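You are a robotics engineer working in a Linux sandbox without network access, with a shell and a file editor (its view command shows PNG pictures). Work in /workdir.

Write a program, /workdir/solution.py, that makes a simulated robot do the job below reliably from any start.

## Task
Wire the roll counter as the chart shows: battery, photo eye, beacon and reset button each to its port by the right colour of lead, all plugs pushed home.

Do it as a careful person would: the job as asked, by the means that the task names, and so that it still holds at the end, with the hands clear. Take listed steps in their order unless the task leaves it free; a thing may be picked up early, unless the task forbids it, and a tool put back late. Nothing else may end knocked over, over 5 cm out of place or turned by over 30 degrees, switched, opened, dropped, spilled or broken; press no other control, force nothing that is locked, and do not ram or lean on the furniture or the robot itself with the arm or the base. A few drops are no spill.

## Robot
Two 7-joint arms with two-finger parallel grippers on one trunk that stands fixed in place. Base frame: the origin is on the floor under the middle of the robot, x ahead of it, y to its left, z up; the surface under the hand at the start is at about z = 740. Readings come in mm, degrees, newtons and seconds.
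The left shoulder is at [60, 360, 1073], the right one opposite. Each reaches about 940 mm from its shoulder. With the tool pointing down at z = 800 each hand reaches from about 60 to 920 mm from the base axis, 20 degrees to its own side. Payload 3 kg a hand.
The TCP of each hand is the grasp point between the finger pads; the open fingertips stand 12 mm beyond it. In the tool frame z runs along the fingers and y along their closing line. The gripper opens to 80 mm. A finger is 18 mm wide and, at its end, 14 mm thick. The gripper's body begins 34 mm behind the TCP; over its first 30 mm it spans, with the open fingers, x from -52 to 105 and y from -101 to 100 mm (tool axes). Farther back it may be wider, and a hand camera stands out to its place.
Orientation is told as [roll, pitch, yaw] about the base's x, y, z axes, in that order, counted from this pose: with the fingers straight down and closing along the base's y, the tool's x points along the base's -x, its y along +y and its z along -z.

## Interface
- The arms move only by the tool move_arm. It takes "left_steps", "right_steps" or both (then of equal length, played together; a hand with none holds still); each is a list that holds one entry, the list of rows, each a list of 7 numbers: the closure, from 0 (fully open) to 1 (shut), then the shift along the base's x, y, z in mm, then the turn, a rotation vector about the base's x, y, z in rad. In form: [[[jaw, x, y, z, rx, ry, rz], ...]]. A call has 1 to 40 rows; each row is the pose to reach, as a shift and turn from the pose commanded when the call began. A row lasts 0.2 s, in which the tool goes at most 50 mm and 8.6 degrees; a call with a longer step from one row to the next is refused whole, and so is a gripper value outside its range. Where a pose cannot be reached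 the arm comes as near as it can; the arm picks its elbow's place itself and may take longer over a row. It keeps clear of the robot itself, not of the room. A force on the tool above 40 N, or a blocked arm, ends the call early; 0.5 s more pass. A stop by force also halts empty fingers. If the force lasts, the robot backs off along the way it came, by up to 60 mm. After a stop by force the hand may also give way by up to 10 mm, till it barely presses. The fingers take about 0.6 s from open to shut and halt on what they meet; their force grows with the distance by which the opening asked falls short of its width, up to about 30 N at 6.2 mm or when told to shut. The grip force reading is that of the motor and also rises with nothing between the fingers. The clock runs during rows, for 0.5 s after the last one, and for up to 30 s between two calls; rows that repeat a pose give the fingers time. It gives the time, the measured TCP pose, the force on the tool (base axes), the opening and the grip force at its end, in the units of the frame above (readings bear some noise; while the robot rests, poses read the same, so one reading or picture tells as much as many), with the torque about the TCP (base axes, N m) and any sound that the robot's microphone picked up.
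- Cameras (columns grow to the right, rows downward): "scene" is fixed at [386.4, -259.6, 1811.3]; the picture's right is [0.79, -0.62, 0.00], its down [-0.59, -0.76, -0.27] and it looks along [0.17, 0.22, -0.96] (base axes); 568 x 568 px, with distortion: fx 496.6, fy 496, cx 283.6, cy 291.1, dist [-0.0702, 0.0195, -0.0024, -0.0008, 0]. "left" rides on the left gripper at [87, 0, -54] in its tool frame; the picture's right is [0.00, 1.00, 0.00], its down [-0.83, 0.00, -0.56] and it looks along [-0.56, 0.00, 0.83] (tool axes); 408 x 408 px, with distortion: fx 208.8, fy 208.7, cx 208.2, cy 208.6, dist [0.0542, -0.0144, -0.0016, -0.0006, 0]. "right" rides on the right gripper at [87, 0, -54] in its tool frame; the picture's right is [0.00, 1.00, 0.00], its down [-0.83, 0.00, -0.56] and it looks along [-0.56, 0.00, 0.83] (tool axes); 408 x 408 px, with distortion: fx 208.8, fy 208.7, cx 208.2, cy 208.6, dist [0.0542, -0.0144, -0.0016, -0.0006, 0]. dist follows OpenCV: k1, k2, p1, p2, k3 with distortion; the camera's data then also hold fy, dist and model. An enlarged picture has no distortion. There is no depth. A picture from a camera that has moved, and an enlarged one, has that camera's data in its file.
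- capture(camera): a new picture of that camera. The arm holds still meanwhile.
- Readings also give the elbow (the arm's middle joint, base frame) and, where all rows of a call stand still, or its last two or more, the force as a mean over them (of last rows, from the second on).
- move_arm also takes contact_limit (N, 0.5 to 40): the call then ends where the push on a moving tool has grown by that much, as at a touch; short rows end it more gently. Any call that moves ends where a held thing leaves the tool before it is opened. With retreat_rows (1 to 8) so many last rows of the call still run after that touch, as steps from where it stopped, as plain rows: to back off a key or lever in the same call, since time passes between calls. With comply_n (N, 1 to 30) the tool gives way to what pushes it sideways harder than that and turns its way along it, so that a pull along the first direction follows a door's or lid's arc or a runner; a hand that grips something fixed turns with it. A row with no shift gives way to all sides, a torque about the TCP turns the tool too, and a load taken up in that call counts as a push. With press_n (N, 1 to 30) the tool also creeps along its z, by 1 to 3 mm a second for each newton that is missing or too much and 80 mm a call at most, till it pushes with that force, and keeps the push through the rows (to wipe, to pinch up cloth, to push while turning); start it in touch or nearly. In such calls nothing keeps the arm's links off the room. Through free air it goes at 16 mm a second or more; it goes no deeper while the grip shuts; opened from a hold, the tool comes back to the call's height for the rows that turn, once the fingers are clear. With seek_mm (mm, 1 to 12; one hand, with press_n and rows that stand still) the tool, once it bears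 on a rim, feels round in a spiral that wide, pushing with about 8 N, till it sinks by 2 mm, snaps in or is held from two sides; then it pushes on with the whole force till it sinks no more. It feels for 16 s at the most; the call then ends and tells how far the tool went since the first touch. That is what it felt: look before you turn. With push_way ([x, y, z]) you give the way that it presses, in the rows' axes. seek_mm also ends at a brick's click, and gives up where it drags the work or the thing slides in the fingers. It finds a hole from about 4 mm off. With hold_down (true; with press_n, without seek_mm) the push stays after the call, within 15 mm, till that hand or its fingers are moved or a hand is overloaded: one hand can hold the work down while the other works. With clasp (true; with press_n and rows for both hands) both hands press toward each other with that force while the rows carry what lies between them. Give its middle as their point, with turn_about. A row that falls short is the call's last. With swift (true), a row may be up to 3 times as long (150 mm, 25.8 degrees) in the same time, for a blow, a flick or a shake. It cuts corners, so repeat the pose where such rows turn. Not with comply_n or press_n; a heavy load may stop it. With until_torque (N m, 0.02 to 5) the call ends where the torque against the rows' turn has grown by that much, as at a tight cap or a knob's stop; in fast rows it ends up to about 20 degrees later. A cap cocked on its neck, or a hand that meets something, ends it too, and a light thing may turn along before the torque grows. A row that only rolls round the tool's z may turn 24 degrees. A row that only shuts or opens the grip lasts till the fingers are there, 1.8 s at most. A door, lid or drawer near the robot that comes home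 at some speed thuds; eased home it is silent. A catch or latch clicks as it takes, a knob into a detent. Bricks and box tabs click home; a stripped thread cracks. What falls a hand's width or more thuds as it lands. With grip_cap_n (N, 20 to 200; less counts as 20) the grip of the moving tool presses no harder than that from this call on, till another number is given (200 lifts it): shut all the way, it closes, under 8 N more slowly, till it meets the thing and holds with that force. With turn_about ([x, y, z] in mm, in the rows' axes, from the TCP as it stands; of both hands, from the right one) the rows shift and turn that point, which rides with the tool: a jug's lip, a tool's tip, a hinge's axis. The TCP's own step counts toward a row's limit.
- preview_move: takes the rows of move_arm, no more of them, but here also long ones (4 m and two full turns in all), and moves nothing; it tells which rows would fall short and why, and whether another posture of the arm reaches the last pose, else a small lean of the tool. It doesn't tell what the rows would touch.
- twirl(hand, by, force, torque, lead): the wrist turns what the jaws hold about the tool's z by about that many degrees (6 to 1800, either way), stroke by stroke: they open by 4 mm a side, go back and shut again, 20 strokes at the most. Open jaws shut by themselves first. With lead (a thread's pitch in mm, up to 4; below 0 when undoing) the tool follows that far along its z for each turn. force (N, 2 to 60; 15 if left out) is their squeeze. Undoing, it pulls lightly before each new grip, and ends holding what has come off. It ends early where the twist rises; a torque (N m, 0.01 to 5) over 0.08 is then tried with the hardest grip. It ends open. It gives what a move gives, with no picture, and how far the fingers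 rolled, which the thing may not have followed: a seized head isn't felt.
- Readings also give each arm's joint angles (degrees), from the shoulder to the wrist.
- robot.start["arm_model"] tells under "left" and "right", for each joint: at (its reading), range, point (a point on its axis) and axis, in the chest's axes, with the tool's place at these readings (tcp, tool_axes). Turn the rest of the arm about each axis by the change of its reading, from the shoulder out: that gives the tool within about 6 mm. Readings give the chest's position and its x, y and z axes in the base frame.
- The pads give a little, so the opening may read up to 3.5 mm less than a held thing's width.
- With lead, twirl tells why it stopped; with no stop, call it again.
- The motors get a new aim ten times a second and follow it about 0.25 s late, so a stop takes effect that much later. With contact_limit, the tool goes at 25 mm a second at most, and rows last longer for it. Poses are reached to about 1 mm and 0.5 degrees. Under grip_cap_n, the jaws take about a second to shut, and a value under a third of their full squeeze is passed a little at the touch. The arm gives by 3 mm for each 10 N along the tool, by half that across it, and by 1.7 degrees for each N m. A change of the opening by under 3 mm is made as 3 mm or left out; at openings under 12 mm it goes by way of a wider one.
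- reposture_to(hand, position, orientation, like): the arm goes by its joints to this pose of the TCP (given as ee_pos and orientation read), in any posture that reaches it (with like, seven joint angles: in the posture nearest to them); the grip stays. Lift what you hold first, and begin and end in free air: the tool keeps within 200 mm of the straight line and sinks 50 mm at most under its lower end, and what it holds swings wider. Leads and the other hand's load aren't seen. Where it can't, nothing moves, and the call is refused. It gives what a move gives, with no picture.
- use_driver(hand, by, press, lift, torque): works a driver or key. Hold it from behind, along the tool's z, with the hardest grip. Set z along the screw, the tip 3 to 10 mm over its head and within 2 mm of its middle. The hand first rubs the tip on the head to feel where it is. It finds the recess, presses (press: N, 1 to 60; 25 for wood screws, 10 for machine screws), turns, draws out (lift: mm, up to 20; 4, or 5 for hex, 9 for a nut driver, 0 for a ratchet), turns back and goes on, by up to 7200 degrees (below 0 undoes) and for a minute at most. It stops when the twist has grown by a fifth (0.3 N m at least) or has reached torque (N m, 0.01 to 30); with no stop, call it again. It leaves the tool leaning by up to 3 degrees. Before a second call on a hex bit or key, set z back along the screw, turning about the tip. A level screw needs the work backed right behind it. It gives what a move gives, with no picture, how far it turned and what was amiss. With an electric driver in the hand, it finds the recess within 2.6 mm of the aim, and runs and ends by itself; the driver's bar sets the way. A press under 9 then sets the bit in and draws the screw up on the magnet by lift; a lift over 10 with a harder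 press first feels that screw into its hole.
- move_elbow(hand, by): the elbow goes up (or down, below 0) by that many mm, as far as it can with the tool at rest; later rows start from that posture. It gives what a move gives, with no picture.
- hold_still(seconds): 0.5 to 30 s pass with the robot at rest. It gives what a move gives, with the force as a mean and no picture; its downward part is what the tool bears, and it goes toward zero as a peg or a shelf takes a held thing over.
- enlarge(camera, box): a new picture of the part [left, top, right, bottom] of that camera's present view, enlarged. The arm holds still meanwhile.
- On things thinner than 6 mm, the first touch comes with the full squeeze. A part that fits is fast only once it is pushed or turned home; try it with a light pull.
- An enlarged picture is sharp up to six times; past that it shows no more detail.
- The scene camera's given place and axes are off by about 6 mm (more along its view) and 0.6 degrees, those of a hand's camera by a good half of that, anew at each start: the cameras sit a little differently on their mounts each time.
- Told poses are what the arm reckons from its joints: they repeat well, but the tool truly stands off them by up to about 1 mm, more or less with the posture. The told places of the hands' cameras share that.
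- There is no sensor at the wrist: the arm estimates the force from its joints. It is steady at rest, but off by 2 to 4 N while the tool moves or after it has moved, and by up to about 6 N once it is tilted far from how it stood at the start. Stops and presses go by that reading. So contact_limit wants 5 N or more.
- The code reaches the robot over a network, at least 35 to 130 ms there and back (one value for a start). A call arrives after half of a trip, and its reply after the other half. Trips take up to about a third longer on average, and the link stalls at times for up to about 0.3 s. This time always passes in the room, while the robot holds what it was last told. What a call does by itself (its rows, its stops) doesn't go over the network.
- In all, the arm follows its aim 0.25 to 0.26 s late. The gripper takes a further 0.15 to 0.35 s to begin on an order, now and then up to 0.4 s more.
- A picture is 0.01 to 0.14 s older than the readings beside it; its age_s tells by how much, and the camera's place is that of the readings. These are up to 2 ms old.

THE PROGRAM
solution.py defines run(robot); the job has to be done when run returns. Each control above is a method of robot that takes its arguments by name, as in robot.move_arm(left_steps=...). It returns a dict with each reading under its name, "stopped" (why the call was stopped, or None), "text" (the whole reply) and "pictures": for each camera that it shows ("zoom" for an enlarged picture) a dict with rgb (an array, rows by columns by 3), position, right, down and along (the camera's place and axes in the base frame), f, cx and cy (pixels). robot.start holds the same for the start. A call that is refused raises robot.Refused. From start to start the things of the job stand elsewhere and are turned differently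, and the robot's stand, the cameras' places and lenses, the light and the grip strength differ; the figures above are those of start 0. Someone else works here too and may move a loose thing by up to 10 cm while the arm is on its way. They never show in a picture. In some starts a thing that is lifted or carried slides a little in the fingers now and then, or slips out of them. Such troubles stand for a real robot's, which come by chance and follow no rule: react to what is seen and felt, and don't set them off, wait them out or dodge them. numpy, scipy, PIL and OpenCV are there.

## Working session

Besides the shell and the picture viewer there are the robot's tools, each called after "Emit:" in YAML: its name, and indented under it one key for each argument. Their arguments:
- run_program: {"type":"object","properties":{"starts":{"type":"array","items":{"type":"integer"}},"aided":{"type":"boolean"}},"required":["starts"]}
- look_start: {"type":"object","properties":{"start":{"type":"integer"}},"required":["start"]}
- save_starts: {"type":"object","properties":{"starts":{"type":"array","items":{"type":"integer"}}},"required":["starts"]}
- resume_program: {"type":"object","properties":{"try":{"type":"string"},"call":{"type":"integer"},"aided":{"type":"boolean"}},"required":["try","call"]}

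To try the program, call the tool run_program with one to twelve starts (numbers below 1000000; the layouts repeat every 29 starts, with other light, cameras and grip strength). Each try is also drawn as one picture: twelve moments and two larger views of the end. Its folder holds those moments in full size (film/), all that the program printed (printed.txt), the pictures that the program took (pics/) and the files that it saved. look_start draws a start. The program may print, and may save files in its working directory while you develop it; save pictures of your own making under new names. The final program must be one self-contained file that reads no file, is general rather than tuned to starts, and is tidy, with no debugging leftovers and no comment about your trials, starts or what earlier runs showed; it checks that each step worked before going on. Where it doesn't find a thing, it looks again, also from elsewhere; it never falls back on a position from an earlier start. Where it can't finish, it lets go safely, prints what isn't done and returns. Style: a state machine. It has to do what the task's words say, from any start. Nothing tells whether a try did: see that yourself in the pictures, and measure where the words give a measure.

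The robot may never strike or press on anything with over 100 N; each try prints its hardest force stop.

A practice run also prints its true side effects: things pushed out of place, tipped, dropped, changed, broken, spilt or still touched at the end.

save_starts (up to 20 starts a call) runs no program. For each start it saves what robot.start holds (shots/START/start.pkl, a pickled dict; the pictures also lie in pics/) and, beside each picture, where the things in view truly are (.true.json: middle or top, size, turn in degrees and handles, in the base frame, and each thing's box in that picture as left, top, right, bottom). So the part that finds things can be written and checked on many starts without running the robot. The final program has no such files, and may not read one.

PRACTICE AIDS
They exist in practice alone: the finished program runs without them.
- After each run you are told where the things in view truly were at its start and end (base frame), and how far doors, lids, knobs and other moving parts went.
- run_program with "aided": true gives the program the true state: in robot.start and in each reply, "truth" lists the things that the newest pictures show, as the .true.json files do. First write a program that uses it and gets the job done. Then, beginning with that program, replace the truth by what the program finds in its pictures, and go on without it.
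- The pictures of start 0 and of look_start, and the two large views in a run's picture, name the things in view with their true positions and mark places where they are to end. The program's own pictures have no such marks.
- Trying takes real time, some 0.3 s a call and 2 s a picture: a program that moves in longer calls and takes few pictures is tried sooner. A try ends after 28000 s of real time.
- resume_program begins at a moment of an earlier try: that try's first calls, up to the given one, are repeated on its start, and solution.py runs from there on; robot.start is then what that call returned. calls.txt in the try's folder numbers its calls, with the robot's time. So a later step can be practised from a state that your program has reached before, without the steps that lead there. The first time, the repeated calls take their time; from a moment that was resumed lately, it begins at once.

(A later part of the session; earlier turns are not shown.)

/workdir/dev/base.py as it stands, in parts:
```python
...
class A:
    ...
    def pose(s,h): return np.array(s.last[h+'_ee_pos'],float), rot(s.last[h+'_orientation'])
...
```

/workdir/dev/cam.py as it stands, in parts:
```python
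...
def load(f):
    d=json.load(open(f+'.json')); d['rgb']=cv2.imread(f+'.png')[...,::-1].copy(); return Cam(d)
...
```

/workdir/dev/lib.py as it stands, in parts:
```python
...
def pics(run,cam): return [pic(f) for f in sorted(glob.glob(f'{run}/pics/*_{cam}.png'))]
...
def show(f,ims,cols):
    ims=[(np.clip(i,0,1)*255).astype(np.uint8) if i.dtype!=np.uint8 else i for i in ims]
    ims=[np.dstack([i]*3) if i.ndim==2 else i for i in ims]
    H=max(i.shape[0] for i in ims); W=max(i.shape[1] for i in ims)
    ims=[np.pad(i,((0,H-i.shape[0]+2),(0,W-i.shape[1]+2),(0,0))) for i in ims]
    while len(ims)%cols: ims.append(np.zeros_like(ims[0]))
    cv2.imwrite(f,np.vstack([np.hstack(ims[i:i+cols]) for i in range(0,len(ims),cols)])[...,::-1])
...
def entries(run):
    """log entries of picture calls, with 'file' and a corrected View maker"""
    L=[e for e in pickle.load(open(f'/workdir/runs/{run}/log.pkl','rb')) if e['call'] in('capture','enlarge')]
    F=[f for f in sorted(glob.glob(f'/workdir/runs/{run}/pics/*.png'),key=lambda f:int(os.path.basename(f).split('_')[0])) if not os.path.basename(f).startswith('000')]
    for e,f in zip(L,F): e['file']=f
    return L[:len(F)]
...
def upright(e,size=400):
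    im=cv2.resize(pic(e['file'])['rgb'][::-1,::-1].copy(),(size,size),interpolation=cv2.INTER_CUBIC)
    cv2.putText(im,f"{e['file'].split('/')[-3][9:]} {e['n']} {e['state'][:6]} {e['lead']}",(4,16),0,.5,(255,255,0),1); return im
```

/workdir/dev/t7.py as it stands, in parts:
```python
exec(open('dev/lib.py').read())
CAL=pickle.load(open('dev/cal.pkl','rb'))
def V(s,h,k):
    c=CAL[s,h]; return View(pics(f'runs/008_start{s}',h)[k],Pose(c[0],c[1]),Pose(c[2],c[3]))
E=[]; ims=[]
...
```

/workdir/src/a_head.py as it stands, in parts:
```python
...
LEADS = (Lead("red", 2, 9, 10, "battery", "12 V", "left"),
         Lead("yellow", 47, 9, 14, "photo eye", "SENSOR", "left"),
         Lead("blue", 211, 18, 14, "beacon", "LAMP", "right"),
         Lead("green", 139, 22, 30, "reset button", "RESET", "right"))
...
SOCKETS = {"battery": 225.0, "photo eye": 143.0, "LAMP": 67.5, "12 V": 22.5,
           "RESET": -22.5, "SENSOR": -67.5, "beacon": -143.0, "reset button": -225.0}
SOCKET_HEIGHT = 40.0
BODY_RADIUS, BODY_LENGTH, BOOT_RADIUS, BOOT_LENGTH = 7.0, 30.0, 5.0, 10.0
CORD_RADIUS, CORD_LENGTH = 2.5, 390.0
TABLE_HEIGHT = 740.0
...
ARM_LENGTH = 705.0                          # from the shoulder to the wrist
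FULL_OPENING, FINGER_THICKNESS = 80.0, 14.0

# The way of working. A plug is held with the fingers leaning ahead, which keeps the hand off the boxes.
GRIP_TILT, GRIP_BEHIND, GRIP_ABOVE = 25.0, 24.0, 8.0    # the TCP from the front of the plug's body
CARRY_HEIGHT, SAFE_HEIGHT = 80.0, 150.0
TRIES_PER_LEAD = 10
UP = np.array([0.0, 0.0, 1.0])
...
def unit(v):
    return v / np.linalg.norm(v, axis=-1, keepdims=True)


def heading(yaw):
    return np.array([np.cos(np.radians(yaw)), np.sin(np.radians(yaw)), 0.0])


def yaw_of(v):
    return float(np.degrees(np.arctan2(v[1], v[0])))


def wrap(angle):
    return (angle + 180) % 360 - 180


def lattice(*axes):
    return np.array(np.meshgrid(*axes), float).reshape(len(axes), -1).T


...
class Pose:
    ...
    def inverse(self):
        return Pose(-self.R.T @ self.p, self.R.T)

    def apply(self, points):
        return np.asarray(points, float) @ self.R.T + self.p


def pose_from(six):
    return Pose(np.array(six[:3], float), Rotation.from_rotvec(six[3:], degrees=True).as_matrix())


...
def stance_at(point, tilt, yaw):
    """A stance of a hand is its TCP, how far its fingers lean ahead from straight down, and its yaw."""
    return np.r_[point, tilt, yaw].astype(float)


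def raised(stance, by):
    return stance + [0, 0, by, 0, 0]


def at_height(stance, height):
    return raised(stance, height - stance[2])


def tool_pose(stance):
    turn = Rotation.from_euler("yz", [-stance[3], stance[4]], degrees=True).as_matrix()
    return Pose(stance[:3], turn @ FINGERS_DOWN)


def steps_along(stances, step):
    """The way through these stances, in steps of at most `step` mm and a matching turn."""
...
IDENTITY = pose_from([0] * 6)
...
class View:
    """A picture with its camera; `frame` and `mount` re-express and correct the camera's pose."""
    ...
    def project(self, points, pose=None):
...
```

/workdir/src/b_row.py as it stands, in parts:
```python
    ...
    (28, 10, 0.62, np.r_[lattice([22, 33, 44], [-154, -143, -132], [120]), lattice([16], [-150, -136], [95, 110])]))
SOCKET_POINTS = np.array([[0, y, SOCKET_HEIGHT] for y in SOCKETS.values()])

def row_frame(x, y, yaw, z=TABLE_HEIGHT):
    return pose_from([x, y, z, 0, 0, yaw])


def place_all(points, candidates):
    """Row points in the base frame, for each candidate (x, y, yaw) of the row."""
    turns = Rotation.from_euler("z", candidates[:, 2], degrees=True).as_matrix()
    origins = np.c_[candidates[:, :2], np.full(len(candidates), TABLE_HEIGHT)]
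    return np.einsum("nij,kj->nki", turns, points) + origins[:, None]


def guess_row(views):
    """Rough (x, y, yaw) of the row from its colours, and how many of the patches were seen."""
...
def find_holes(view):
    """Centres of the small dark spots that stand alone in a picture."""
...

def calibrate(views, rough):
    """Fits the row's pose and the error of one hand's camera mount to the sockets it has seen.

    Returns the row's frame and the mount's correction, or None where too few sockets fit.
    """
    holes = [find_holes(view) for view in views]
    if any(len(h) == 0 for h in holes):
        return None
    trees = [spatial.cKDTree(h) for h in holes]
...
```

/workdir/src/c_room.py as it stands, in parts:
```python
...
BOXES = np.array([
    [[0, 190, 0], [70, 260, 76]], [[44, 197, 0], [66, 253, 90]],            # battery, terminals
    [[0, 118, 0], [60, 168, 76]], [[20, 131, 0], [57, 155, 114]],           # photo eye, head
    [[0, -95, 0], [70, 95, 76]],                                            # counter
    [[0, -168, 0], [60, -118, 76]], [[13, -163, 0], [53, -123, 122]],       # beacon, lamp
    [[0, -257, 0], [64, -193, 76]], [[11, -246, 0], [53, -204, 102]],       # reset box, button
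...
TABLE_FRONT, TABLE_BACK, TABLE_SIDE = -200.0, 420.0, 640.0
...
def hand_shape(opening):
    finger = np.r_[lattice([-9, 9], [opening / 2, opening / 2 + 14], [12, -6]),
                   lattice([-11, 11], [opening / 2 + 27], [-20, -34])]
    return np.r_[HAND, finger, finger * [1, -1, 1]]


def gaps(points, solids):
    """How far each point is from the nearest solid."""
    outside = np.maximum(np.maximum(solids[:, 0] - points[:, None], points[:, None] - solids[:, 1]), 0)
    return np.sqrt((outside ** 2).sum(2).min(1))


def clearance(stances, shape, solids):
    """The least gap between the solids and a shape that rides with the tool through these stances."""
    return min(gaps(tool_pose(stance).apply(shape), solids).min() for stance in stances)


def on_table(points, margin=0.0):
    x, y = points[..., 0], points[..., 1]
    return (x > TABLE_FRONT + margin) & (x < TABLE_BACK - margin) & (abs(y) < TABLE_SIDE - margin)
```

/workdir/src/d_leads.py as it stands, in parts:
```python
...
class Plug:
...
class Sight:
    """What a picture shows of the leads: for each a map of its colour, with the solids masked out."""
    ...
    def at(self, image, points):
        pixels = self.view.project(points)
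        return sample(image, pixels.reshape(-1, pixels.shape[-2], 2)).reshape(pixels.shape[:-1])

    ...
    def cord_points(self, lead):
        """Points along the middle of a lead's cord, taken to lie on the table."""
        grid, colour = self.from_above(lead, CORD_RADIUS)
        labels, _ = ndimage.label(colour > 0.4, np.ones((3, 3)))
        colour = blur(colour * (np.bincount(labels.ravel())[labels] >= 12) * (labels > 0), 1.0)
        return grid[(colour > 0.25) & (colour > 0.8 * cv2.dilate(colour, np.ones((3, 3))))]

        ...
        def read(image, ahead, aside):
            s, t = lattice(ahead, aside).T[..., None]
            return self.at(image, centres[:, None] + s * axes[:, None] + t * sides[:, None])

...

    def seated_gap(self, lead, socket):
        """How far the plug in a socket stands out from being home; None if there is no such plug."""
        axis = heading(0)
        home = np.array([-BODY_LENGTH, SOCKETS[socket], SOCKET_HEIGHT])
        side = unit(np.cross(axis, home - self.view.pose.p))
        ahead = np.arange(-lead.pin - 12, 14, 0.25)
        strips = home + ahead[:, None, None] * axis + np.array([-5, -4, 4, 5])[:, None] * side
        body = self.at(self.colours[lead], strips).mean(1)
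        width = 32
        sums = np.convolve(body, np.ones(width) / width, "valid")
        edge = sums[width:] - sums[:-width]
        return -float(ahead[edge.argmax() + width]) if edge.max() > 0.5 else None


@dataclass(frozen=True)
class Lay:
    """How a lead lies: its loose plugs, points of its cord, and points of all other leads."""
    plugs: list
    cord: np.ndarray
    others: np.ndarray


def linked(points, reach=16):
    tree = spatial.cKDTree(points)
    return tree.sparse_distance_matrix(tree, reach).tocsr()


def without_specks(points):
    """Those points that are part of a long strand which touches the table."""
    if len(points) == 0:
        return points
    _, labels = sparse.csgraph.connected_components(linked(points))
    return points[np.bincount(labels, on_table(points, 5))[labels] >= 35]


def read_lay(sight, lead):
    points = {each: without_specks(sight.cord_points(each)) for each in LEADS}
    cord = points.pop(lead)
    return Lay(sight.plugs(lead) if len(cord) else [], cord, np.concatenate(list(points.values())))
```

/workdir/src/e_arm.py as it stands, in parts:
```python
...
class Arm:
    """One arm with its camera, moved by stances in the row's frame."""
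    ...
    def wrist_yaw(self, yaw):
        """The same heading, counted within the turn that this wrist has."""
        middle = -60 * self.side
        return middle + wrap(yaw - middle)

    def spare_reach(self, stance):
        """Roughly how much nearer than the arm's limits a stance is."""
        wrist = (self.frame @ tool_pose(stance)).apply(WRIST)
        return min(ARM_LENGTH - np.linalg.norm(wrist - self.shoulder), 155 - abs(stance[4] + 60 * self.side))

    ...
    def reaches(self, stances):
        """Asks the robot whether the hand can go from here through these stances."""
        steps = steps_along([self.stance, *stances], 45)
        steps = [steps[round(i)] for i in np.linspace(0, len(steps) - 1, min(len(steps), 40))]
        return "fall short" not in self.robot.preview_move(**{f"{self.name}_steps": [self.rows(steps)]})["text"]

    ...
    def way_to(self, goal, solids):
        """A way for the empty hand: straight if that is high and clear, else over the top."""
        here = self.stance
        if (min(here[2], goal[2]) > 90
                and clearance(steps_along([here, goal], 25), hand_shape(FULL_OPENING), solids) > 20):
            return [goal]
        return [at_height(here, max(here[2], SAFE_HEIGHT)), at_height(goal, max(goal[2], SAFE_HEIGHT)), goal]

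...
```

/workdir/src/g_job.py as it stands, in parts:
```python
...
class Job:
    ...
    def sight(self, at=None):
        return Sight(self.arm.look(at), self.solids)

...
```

```bash
cd /workdir; python3 - <<'EOF'
p='/workdir/src/b_row.py'; s=open(p).read()
a=s.index("def calibrate")
s=s[:a]+'''def match_sockets(views, rough):
    """Pairs one hand's pictures with the sockets: (view, sockets, pixels) for each, or None."""
    holes = [find_holes(view) for view in views]
    if any(len(h) == 0 for h in holes):
        return None
    trees = [spatial.cKDTree(h) for h in holes]
    candidates = rough + lattice(np.arange(-24, 25, 4), np.arange(-21, 22, 3), np.arange(-4, 4.1, 1))
    points = place_all(SOCKET_POINTS, candidates)
    score = sum(np.exp(-(tree.query(view.project(points))[0] / 8) ** 2).sum(1) for view, tree in zip(views, trees))
    row, mount = np.r_[candidates[score.argmax()], TABLE_HEIGHT], IDENTITY
    for gate in (12, 5, 2.5):
        matches = []
        for view, found, tree in zip(views, holes, trees):
            off, nearest = tree.query(view.project(row_frame(*row).apply(SOCKET_POINTS), view.pose @ mount))
            matches.append((view, SOCKET_POINTS[off < gate], found[nearest[off < gate]]))
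        if sum(len(sockets) for _, sockets, _ in matches) < 3 * len(views):
            return None
        row, (mount,) = calibrate([matches], row)
    return matches


def calibrate(hands, row):
    """Fits the row's (x, y, yaw, z) and the error of each hand's camera mount to the matched sockets."""
    def residuals(x):
        frame, errors = row_frame(*x[:4]), [[(x[3] - TABLE_HEIGHT) / 0.7]]
        for matches, six in zip(hands, x[4:].reshape(-1, 6)):
            errors.append(six / MOUNT_SPREAD)
            errors += [(view.project(frame.apply(sockets), view.pose @ pose_from(six)) - pixels).ravel() / PIX
                       for view, sockets, pixels in matches]
        return np.concatenate(errors)

    x = optimize.least_squares(residuals, np.r_[row, np.zeros(6 * len(hands))], loss="soft_l1").x
    return x[:4], [pose_from(six) for six in x[4:].reshape(-1, 6)]
'''
s=s.replace("SOCKET_POINTS = np","MOUNT_SPREAD = np.array([2.5, 2.5, 4.5, 0.25, 0.25, 0.25])\nPIX = 0.3\nSOCKET_POINTS = np")
open(p,'w').write(s)
EOF
cat > dev/t9.py <<'EOF'
exec(open('dev/lib.py').read())
D=[]
for run in sorted(glob.glob('runs/008*')+glob.glob('runs/009*')):
    rough,_=guess_row([View(pics(run,c)[0]) for c in ('scene','left','right')])
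    M=[match_sockets([View(p) for p in pics(run,h)[1:4]],rough) for h in ('left','right')]
    T=row_frame(760 if rough[0]>735 else 710,50*round(rough[1]/50),0)
    D.append((run,rough,M,T))
for PIX in (0.15,0.3,0.6):
  for joint in (0,1):
    E=[]
    for run,rough,M,T in D:
        if joint:
            row,m=calibrate(M,np.r_[rough,740]); e=row_frame(*row).apply(SOCKET_POINTS)-T.apply(SOCKET_POINTS)
        else:
            e=np.r_[[ (row_frame(*calibrate([m],np.r_[rough,740])[0]).apply(SOCKET_POINTS)-T.apply(SOCKET_POINTS))[sl] for m,sl in zip(M,(slice(0,4),slice(4,8)))]].reshape(-1,3)
        E.append(e)
    E=np.array(E); print(PIX,joint,'mean',E.mean((0,1)),'sd',E.std((0,1)),'max',abs(E).max((0,1)))
print([[len(x[1]) for m in d[2] for x in m] for d in D])
EOF
python3 dev/t9.py
```

```text
0.15 0 mean [-0.29  0.52 -0.07] sd [0.89 1.25 0.64] max [2.76 4.03 1.86]
0.15 1 mean [-0.23  0.3   0.19] sd [0.78 0.57 0.85] max [2.39 1.27 1.45]
0.3 0 mean [-0.28  0.47 -0.02] sd [0.86 1.2  0.35] max [2.33 3.8  0.95]
0.3 1 mean [-0.24  0.3   0.14] sd [0.75 0.55 0.63] max [2.3  1.21 1.18]
0.6 0 mean [-0.28  0.37  0.02] sd [0.81 1.08 0.15] max [1.82 2.95 0.32]
0.6 1 mean [-0.26  0.3   0.08] sd [0.71 0.5  0.34] max [2.17 1.25 0.64]
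[[4, 4, 4, 3, 4, 4], [4, 5, 4, 4, 4, 4], [4, 4, 6, 4, 4, 4], [4, 4, 4, 4, 4, 4], [4, 4, 4, 4, 4, 4], [4, 5, 5, 3, 4, 3], [4, 4, 4, 4, 4, 4], [4, 4, 4, 3, 4, 4], [4, 4, 4, 4, 4, 4], [4, 4, 5, 4, 4, 5], [4, 4, 5, 4, 4, 4], [4, 4, 5, 3, 4, 3], [4, 4, 4, 3, 4, 4], [4, 5, 5, 4, 4, 4], [4, 4, 4, 3, 4, 4], [4, 4, 4, 4, 4, 4]]
```

```bash
cd /workdir; sed -i 's/^PIX = 0.3/HOLE_SPREAD = 0.6/; s| / PIX$| / HOLE_SPREAD|' src/b_row.py; python3 - <<'EOF'
exec(open('dev/lib.py').read())
ims=[]
for s in (29,32,35,37):
    E=[e for e in entries(f'009_start{s}') if e['state']=='insert']
    seen=set()
    for e in E:
        if (e['lead']) not in seen or s==37: ims.append(upright(e,320)); seen.add(e['lead'])
show('view/m1.png',ims[:20],5)
EOF
```

```text
(no output)
```

View /workdir/view/m1.png

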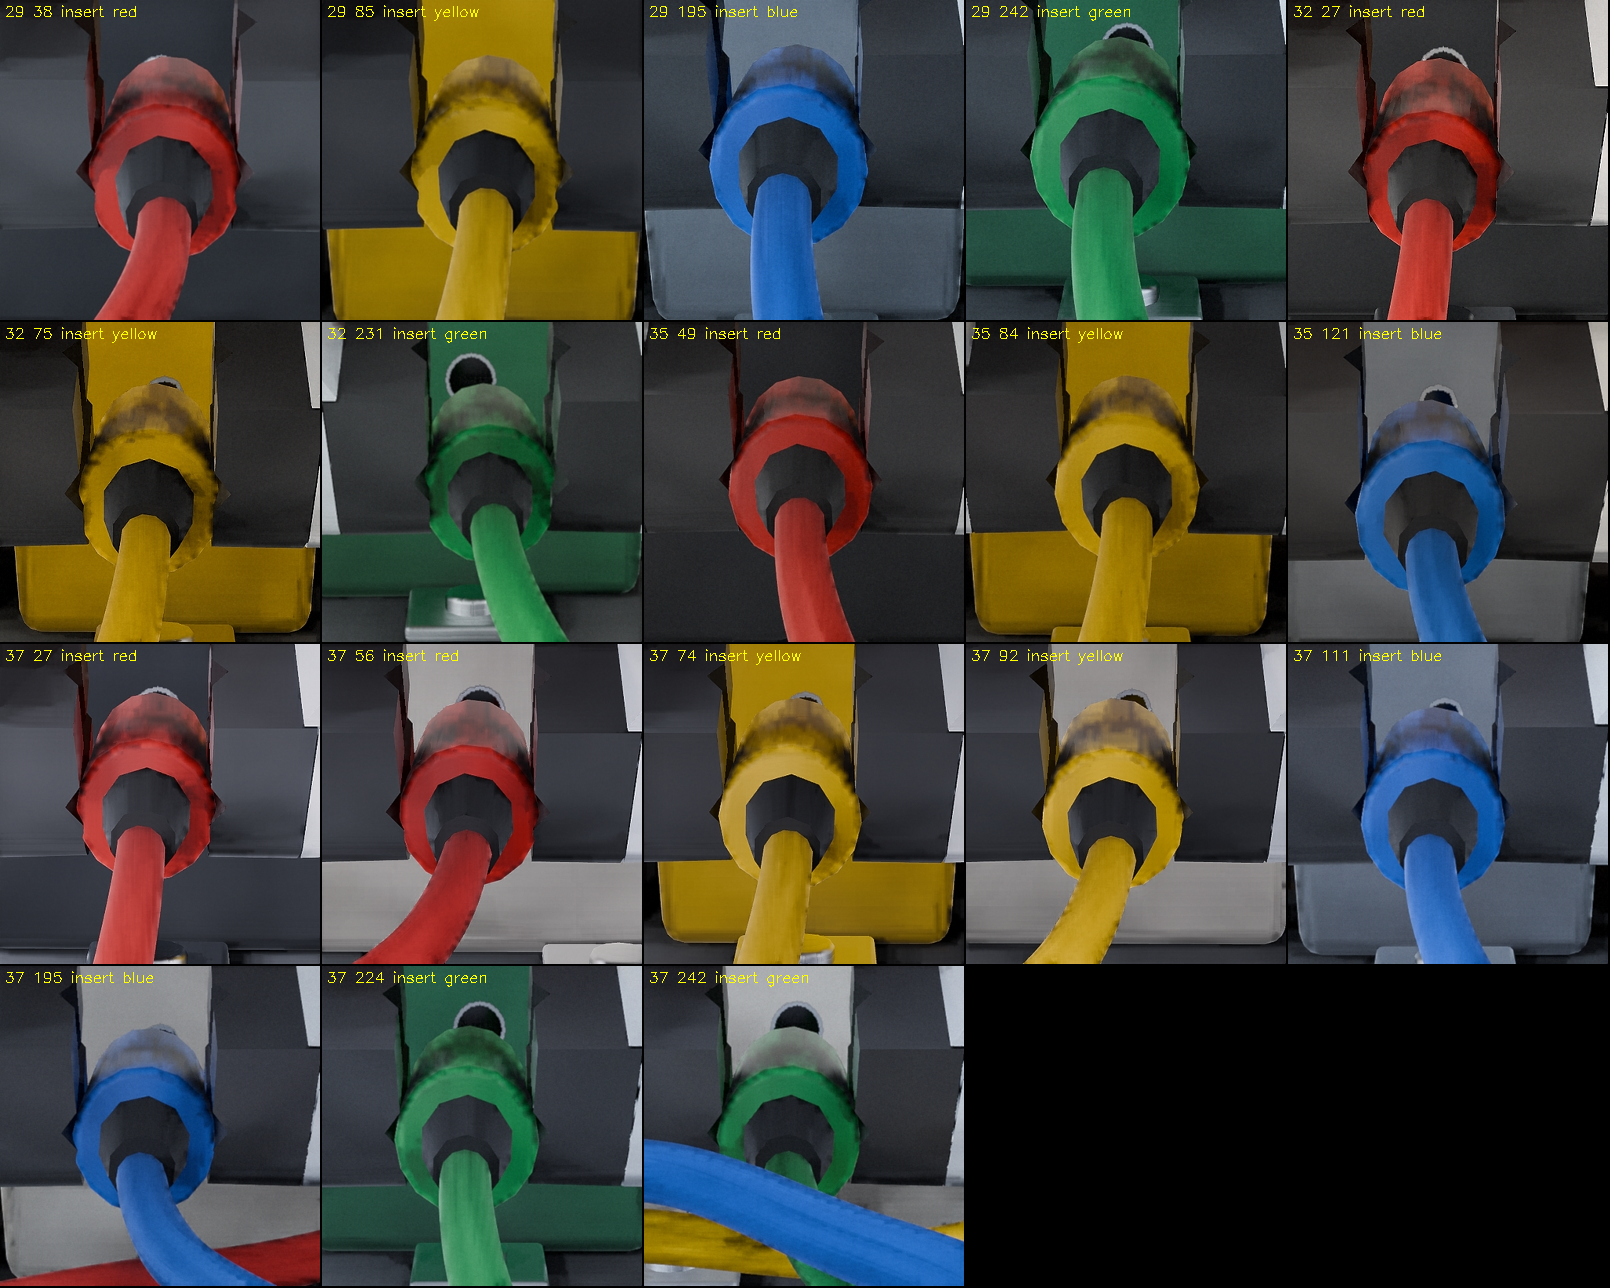

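```bash
cd /workdir; python3 - <<'EOF'
p='/workdir/src/d_leads.py'; s=open(p).read()
a=s.index("    def seated_gap")
s=s[:a]+'''    def seated_gap(self, lead, socket):
        """How far the plug in a socket stands out from being home; None if there is no such plug."""
        axis = heading(0)
        home = np.array([-BODY_LENGTH, SOCKETS[socket], SOCKET_HEIGHT])
        side = unit(np.cross(axis, home - self.view.pose.p))
        step, length = 0.25, 32
        ahead, aside = np.arange(-lead.pin - 12, 14, step), np.arange(-11, 11, step)
        colour = self.at(self.colours[lead], home + ahead[:, None, None] * axis + aside[:, None] * side)
        body = ndimage.uniform_filter(colour, (length, int(12 / step)), mode="constant")
        edge = body[length:] - body[:-length]
        return -float(ahead[edge.max(1).argmax() + length // 2]) if edge.max() > 0.55 else None

    def behind(self, points, plug):
        """Which of the points are seen where a plug's body is."""
        rays = unit(points - self.view.pose.p)
        spine = plug.point(np.linspace(-12, 12, 7)) - self.view.pose.p
        return np.linalg.norm(np.cross(rays[:, None], spine), axis=2).min(1) < BODY_RADIUS + 3.5


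@dataclass(frozen=True)
class Lay:
    """How a lead lies: its loose plugs and points along its cord, and the outline of all other leads."""
    lead: Lead
    plugs: list
    cord: np.ndarray
    others: np.ndarray

    def clutter(self, but=None):
        """Points, each as thick as a cord and as high as its z, that stand for all that lies about."""
        return np.concatenate([self.cord + CORD_RADIUS * UP, self.others,
                               *[plug_points(plug, self.lead) for plug in self.plugs if plug is not but]])


def plug_points(plug, lead):
    ahead, aside = np.r_[lattice(np.arange(-13, 14, 4), [-4.5, 4.5]), lattice(np.arange(-24, 16 + lead.pin, 4), [0])].T
    return plug.point(ahead) + np.outer(aside, np.cross(UP, plug.axis)) + BODY_RADIUS * UP


def linked(points, reach=16):
    tree = spatial.cKDTree(points)
    return tree.sparse_distance_matrix(tree, reach).tocsr()


def without_specks(points):
    """Those points that are part of a long strand on the table."""
    if len(points) == 0:
        return points
    _, labels = sparse.csgraph.connected_components(linked(points))
    return points[np.bincount(labels, on_table(points, 5))[labels] >= 25]


def read_lay(sight, lead):
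    plugs, cords = {}, {}
    for each in LEADS:
        cords[each] = without_specks(sight.cord_points(each))
        plugs[each] = sight.plugs(each) if len(cords[each]) else []
        for plug in plugs[each]:
            cords[each] = cords[each][~sight.behind(cords[each], plug)]
    others = [Lay(each, plugs[each], cords[each], np.zeros((0, 3))).clutter() for each in LEADS if each != lead]
    return Lay(lead, plugs[lead], cords[lead], np.concatenate(others))
'''
open(p,'w').write(s)
EOF
cat > src/f_plan.py <<'EOF'


# ---------------------------------------------------------------- planning

@dataclass(frozen=True)
class Grasp:
    stance: np.ndarray
    opening: float
    cost: float
    thickness: float    # of what it takes


def tip_drop(tilt):
    """How far the lowest edge of the fingertips is below the TCP."""
    return 12 * np.cos(np.radians(tilt)) + 9 * np.sin(np.radians(tilt))


def spare_room(stance, opening, solids):
    """The hand's least gap to the solids on its way down to a stance."""
    return clearance([stance, raised(stance, 60), raised(stance, 120)], hand_shape(opening), solids)


def grasps_at(arm, point, courses, thickness, tip_height, tilts, clutter, solids):
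    """The ways to close the fingers round something that runs through `point` along one of the courses.

    The hand may stand askew to it, since the pads turn it straight as they close.
    """
    clutter = clutter[clutter[:, 2] > tip_height] - point
    grasps = []
    for course, askew in lattice(courses, SKEWS):
        yaw = arm.wrist_yaw(course + askew)
        along, across = abs(clutter @ np.c_[heading(yaw), heading(yaw + 90)]).T
        room = across[along < 13].min(initial=99) - CORD_RADIUS
        snug = thickness / np.cos(np.radians(askew)) + FINGER_WIDTH * np.tan(np.radians(abs(askew)))
        play = min(2 * (room - FINGER_THICKNESS - 1) - snug, 18)
        for tilt in tilts if play >= 6 else ():
            stance = stance_at(point * [1, 1, 0] + (tip_height + tip_drop(tilt)) * UP, tilt, yaw)
            gap = spare_room(stance, snug + play, solids)
            if gap > 5 and arm.spare_reach(stance) > 0:
                cost = 0.5 * abs(askew) + 0.4 * tilt + 2 * max(15 - gap, 0) + 1.5 * (18 - play) + 0.1 * abs(yaw)
                grasps.append(Grasp(stance, snug + play, cost, thickness))
    return sorted(grasps, key=lambda grasp: grasp.cost)


def plug_grasps(arm, plug, lay, solids):
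    """The ways to take a plug as it is to be held for plugging in, best first."""
    point = plug.point(BODY_LENGTH / 2 - GRIP_BEHIND)
    if not on_table(point):
        return []
    clutter = lay.clutter(but=plug)
    clutter = clutter[np.linalg.norm((clutter - plug.point(-25))[:, :2], axis=1) > 9]
    return grasps_at(arm, point, [plug.yaw], 2 * BODY_RADIUS, TIP_HEIGHT, [GRIP_TILT], clutter, solids)


def carrying_way(start, goal, lead, solids):
    """A low way for a plug to the front of a socket, round the end of the row if need be."""
    plug = tool_pose(stance_at([0, 0, 0], GRIP_TILT, 0)).inverse().apply(
        lattice([0, GRIP_BEHIND, GRIP_BEHIND + lead.pin], [-BODY_RADIUS, BODY_RADIUS], [-tip_drop(GRIP_TILT)]))
    shape = np.r_[hand_shape(2 * BODY_RADIUS), plug]
    last = at_height(goal, CARRY_HEIGHT)
    ways = [[at_height(start, CARRY_HEIGHT), last, goal]]
    for height in (CARRY_HEIGHT, 115, SAFE_HEIGHT):
        for yaw, x in lattice([start[4] / 2, start[4], 0], [goal[0], -130]):
            ways.append([at_height(start, height), stance_at([x, start[1], height], GRIP_TILT, yaw), last, goal])
    needed = min(12, clearance([start, goal], shape, solids) - 1)
    return next((way for way in ways if clearance(steps_along(way, 15), shape, solids) > needed), ways[-1])


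def pinches(arm, lay, plug, solids):
    """Where a lead can be held to shift `plug`: (cost, grasp, length of cord up to it), best first.

    The plug itself, the cord next to it and the bend between two loose plugs give the surest result.
    """
    found = []
    for ahead in (-7, 0, 7) if on_table(plug.centre) else ():
        grasps = grasps_at(arm, plug.point(ahead), [plug.yaw, plug.yaw + 180], 2 * BODY_RADIUS,
                           2 * CORD_RADIUS + 0.8, [0], lay.clutter(but=plug), solids)
        found += [(grasp.cost + abs(ahead), grasp, 0) for grasp in grasps[:2]]
    if len(lay.cord) == 0:
        return found
    tree = spatial.cKDTree(lay.cord)
    ends = [tree.query(each.point(-BODY_LENGTH))[1] for each in (plug, *lay.plugs)]
    lengths = sparse.csgraph.dijkstra(linked(lay.cord), indices=ends)
    clutter = lay.clutter()
    for i in np.unique(np.round(lay.cord / 10), axis=0, return_index=True)[1]:
        near = lay.cord[tree.query_ball_point(lay.cord[i], 11)]
        length = min(lengths[0, i], CORD_LENGTH - lengths[1:, i].min()) if np.isinf(lengths[0, i]) else lengths[0, i]
        if not (10 < length < CORD_LENGTH - 80 and on_table(lay.cord[i], 3) and len(near) > 5):
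            continue
        point = lay.cord[tree.query_ball_point(lay.cord[i], 4)].mean(0)
        course = yaw_of(np.linalg.svd(near - near.mean(0))[2][0])
        along, across = abs((clutter - point) @ np.c_[heading(course), heading(course + 90)]).T
        apart = clutter[(along > 22) | (across > 11)]
        doubt = 10 + 0.6 * max(length - 30, 0)
        if len(lay.plugs) == 2:
            doubt = min(doubt, 0.6 * abs(length - CORD_LENGTH / 2))
        grasps = grasps_at(arm, point, [course, course + 180], 2 * CORD_RADIUS, TIP_HEIGHT, [0, 15, 30], apart, solids)
        found += [(grasp.cost + min(doubt, 70), grasp, length) for grasp in grasps[:2]]
    return sorted(found, key=lambda pinch: pinch[0])


def towed(start, goal, trailer):
    """By how many degrees something at `trailer` swings round while its hitch goes straight to `goal`."""
    back, bar = (start - goal)[:2], (trailer - start)[:2]
    angle = wrap(yaw_of(bar) - yaw_of(back))
    shrink = np.exp(-np.linalg.norm(back) / np.linalg.norm(bar))
    return 2 * np.degrees(np.arctan(np.tan(np.radians(angle) / 2) * shrink)) - angle


def moved(plug, start, goal, swing):
    turn = pose_from([0, 0, 0, 0, 0, swing])
    return Plug(goal + turn.apply(plug.centre - start), turn.apply(plug.axis))


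def place_cost(arm, plug, clutter, solids):
    """How poor a place this would be for a plug that is to be picked up, allowing for its doubt."""
    point = plug.point(BODY_LENGTH / 2 - GRIP_BEHIND) * [1, 1, 0] + (TIP_HEIGHT + tip_drop(GRIP_TILT)) * UP
    stances = [stance_at(point, GRIP_TILT, arm.wrist_yaw(plug.yaw + askew)) for askew in (-15, 15)]
    gap = max(clearance([stance], hand_shape(36), solids) for stance in stances)
    crowd = np.linalg.norm((clutter - point)[:, :2], axis=1).min(initial=99)
    return (3 * max(35 - gap, 0) + 3 * max(30 - max(map(arm.spare_reach, stances)), 0) + 1.5 * max(45 - crowd, 0)
            + 1.5 * max(TABLE_FRONT + 150 - plug.centre[0], 0) + 3 * max(abs(plug.centre[1]) + 110 - TABLE_SIDE, 0)
            + 0.3 * max(abs(plug.yaw) - 20, 0))


def carries(arm, start, plug, lay, solids):
    """Short moves of a plug that is held closely: (cost, goal, swing) for each."""
    far_cord = lay.cord[np.linalg.norm(lay.cord - plug.centre, axis=1) > 70]
    clutter = np.concatenate([far_cord, Lay(lay.lead, lay.plugs, far_cord[:0], lay.others).clutter(but=plug)])
    front = lay.cord[:, 0].min(initial=0)
    for dx, dy, swing in lattice(np.arange(-125, 76, 25), np.arange(-125, 126, 25), [-20, 0, 20]):
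        if 20 < np.hypot(dx, dy) < 140:
            goal = start + [dx, dy, 0]
            overhang = max(TABLE_FRONT - front - dx, 0) if dx < 0 else 0
            yield (0.3 * np.hypot(dx, dy) + 0.4 * abs(swing) + 0.7 * overhang
                   + place_cost(arm, moved(plug, start, goal, swing), clutter, solids)), goal, swing


def tows(arm, start, plug, lay, solids):
    """Straight tows of a lead with its plugs trailing: (cost, goal, swing) for each."""
    middle = np.mean([each.centre for each in lay.plugs], 0)
    others = spatial.cKDTree(np.r_[lay.others[:, :2], [[9e3, 0]]])
    for goal in lattice(np.arange(TABLE_FRONT + 12, 101, 30), arm.side * np.arange(20, 581, 35), [0]):
        angle = abs(wrap(yaw_of(middle - start) - yaw_of(start - goal)))
        if angle > 100 or np.linalg.norm(goal - start) < 40:
            continue
        hitches = np.linspace(start, goal, 7)[1:]
        trail = np.array([moved(each, start, hitch, towed(start, hitch, middle)).centre
                          for hitch in hitches for each in lay.plugs])
        swing = towed(start, goal, middle)
        yield (0.1 * np.linalg.norm(goal - start) + 0.4 * max(angle - 45, 0) + 4 * (gaps(trail, solids) < 5).sum()
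               + 5 * (others.query(trail[:, :2])[0] < 15).sum()
               + place_cost(arm, moved(plug, start, goal, swing), lay.others, solids)), goal, swing


def plan_shift(arm, lay, plug, anchor, spent, solids):
    """Where to pinch a lead and how to move it, so that `plug` comes to lie in the open.

    `anchor` is where its cord leaves the other plug if that is in already; places in `spent`
    have been tried in vain. Returns the grasp and the way from it, or None.
    """
    plans, tried = [], []
    for cost, grasp, length in pinches(arm, lay, plug, solids):
        start = grasp.stance[:3] * [1, 1, 0]
        if any(np.linalg.norm(grasp.stance - other) < 40 for other in tried):
            continue
        tried.append(grasp.stance)
        cost += 60 * sum(np.linalg.norm(start - other) < 25 for other in spent)
        for more, goal, swing in (carries if length < 70 else tows)(arm, start, plug, lay, solids):
            end = stance_at(goal + grasp.stance[2] * UP, grasp.stance[3], grasp.stance[4] + swing)
            if (on_table(goal, 10) and arm.spare_reach(end) > 0
                    and (anchor is None or np.linalg.norm(goal - anchor) < CORD_LENGTH - length - 20)):
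                plans.append((cost + more, grasp, end))
        if len(tried) == 8:
            break
    for _, grasp, end in sorted(plans, key=lambda plan: plan[0])[:100]:
        for lift in (18, 45, 75):
            way = [raised(grasp.stance, lift), raised(end, lift), end]
            if clearance(steps_along(way, 15), hand_shape(grasp.opening), solids) > 5:
                if arm.reaches(arm.way_to(grasp.stance, solids) + way):
                    return grasp, way
                break
    return None
EOF
python3 - <<'EOF'
p='/workdir/src/a_head.py'; s=open(p).read()
s=s.replace("FULL_OPENING, FINGER_THICKNESS = 80.0, 14.0","FULL_OPENING, FINGER_WIDTH, FINGER_THICKNESS = 80.0, 18.0, 14.0")
s=s.replace("GRIP_TILT, GRIP_BEHIND, GRIP_ABOVE = 25.0, 24.0, 8.0    # the TCP from the front of the plug's body\n",
"""GRIP_TILT = 25.0
GRIP_BEHIND = 24.0                          # the TCP behind the front of the plug's body
TIP_HEIGHT = 1.3                            # the fingertips over the table in a grasp
SKEWS = (0, -13, 13, -26, 26)
""")
open(p,'w').write(s)
EOF
cat > dev/t8.py <<'EOF'
exec(open('dev/lib.py').read())
CAL=pickle.load(open('dev/cal.pkl','rb'))
def V(s,h,k):
    c=CAL[s,h]; return View(pics(f'runs/008_start{s}',h)[k],Pose(c[0],c[1]),Pose(c[2],c[3]))
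class R:
    start=pickle.load(open('shots/0/start.pkl','rb'))
    def preview_move(s,**k): return dict(text='ok')
def px(p,side): return (int(300-side*(p[1]-side*330)*0.85*side),int(270-p[0]*0.85))
ims=[]
for s in range(29,41):
  for h,leads in (('left',LEADS[:2]),('right',LEADS[2:])):
    c=CAL[s,h]; arm=Arm(R(),h); arm.frame=Pose(c[0],c[1]); side=arm.side
    SS=[Sight(V(s,h,k),BOXES) for k in (4,5)]
    im=np.full((520,600,3),90,np.uint8); P=lambda p:px(p,side)
    cv2.rectangle(im,P([-200,-640]),P([420,640]),(130,130,130),-1)
    for lo,hi in BOXES: cv2.rectangle(im,P(lo),P(hi),(30,30,30),1)
    for k,L in enumerate(leads):
        col=dict(red=(255,0,0),yellow=(255,255,0),blue=(0,60,255),green=(0,255,0))[L.colour]
        lay=read_lay(SS[0],L)
        if len(lay.plugs)<2: lay=read_lay(SS[1],L)
        if k==1: lay=Lay(L,lay.plugs,lay.cord,np.zeros((0,3)))
        for q in np.r_[lay.cord,np.concatenate([plug_points(p,L) for p in lay.plugs])]: cv2.circle(im,P(q),1,col,-1)
        plug=min(lay.plugs,key=lambda p:abs(p.centre[1]))
        g=plug_grasps(arm,plug,lay,BOXES)
        if g:
            way=carrying_way(g[0].stance,np.array([-49-L.pin,SOCKETS[L.device],49,25,0]),L,BOXES)
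            cv2.polylines(im,[np.array([P(w) for w in way])],False,(255,255,255),1); print(s,L.colour,'direct askew %.0f open %.0f'%(g[0].stance[4]-plug.yaw,g[0].opening),len(way),way[0][2])
        else:
            t=time.time(); pl=plan_shift(arm,lay,plug,None,[],BOXES); print(s,L.colour,'drag',pl and (pl[0].thickness,pl[0].stance.round(),pl[1][1].round()),'%.1f'%(time.time()-t))
            if pl:
                a,b=pl[0].stance,pl[1][-1]; cv2.arrowedLine(im,P(a),P(b),col,1,tipLength=.05)
                cv2.line(im,P(a[:3]+20*heading(a[4]+90)),P(a[:3]-20*heading(a[4]+90)),(255,255,255),2)
                q=moved(plug,a[:3],b[:3],b[4]-a[4]); cv2.line(im,P(q.point(-15)),P(q.point(15)),(255,0,255),5)
    cv2.putText(im,f'{s} {h}',(5,20),0,.7,(255,255,255),2); ims.append(cv2.resize(im,None,fx=.55,fy=.55,interpolation=cv2.INTER_AREA))
show('view/m1.png',ims,6)
EOF
time python3 dev/t8.py
```

```text
29 red drag (5.0, array([-24., 327.,  13.,   0., -23.]), array([-188.,  475.,   31.,    0.,  -42.])) 1.3
29 yellow direct askew -0 open 32 4 115.0
29 blue direct askew -0 open 32 4 80.0
29 green direct askew 13 open 37 4 115.0
30 red drag (5.0, array([-48., 306.,  13.,   0., -82.]), array([-188.,  440.,   31.,    0., -103.])) 1.4
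30 yellow direct askew 0 open 32 4 80.0
30 blue drag (14.0, array([ 109., -400.,   18.,    0.,  -33.]), array([  84., -500.,   36.,    0.,  -33.])) 1.5
30 green drag (5.0, array([  65., -399.,   13.,    0.,  -13.]), array([ -38., -475.,   31.,    0.,  -12.])) 1.8
31 red direct askew -26 open 41 4 80.0
31 yellow direct askew 0 open 32 4 80.0
31 blue direct askew 0 open 32 4 115.0
31 green drag (5.0, array([-139., -263.,   13.,    0.,  -27.]), array([-188., -335.,   31.,    0.,    5.])) 1.1
32 red direct askew -0 open 32 3 80.0
32 yellow direct askew -0 open 32 4 80.0
32 blue direct askew -13 open 37 4 115.0
32 green direct askew -26 open 42 4 115.0
33 red drag (5.0, array([ 17., 355.,  13.,   0.,  53.]), array([-188.,  440.,   31.,    0.,   61.])) 0.9
33 yellow direct askew -26 open 41 4 115.0
33 blue direct askew 0 open 32 3 80.0
33 green direct askew -0 open 32 4 80.0
34 red drag (5.0, array([-145.,  291.,   13.,    0.,    9.]), array([-188.,  370.,   31.,    0.,  -20.])) 1.3
34 yellow direct askew -13 open 37 4 80.0
34 blue direct askew 0 open 32 4 80.0
34 green drag (5.0, array([-118., -313.,   13.,    0.,  -59.]), array([-188., -440.,   31.,    0.,  -29.])) 1.3
35 red drag None 0.2
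35 yellow direct askew 0 open 32 4 80.0
35 blue direct askew 0 open 32 4 80.0
35 green direct askew -26 open 42 4 115.0
36 red drag (5.0, array([-15., 293.,  16.,  30., -65.]), array([-188.,  440.,   34.,   30.,  -86.])) 1.0
36 yellow direct askew -0 open 32 4 80.0
36 blue direct askew -0 open 32 4 80.0
36 green direct askew -0 open 32 4 80.0
37 red direct askew 0 open 32 3 80.0
37 yellow direct askew 0 open 32 4 80.0
37 blue direct askew 0 open 32 4 80.0
37 green drag (5.0, array([ -85., -381.,   13.,    0.,  -35.]), array([-158., -440.,   31.,    0.,  -27.])) 1.4
38 red drag (5.0, array([-65., 317.,  13.,   0.,  84.]), array([-188.,  405.,   31.,    0.,   65.])) 1.4
38 yellow direct askew 0 open 32 4 80.0
38 blue direct askew -13 open 37 4 80.0
38 green drag (5.0, array([  11., -304.,   15.,   15.,   95.]), array([-188., -475.,   33.,   15.,  114.])) 0.7
39 red drag (5.0, array([-124.,  318.,   13.,    0.,   20.]), array([-188.,  405.,   31.,    0.,   -4.])) 1.4
39 yellow direct askew -13 open 37 4 115.0
39 blue direct askew -0 open 32 4 80.0
39 green drag (5.0, array([-137., -291.,   13.,    0.,  -19.]), array([-188., -300.,   31.,    0.,  -11.])) 1.2
40 red drag (5.0, array([-154.,  354.,   13.,    0.,   14.]), array([-188.,  405.,   31.,    0.,    1.])) 1.2
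40 yellow direct askew -0 open 32 4 80.0
40 blue drag (5.0, array([ -11., -473.,   13.,    0.,  -38.]), array([ -38., -510.,   31.,    0.,  -30.])) 1.7
40 green drag (5.0, array([ -65., -405.,   13.,    0.,  -30.]), array([-158., -440.,   31.,    0.,  -33.])) 1.4
real	1m1.178s
user	0m59.470s
sys	0m1.191s
```

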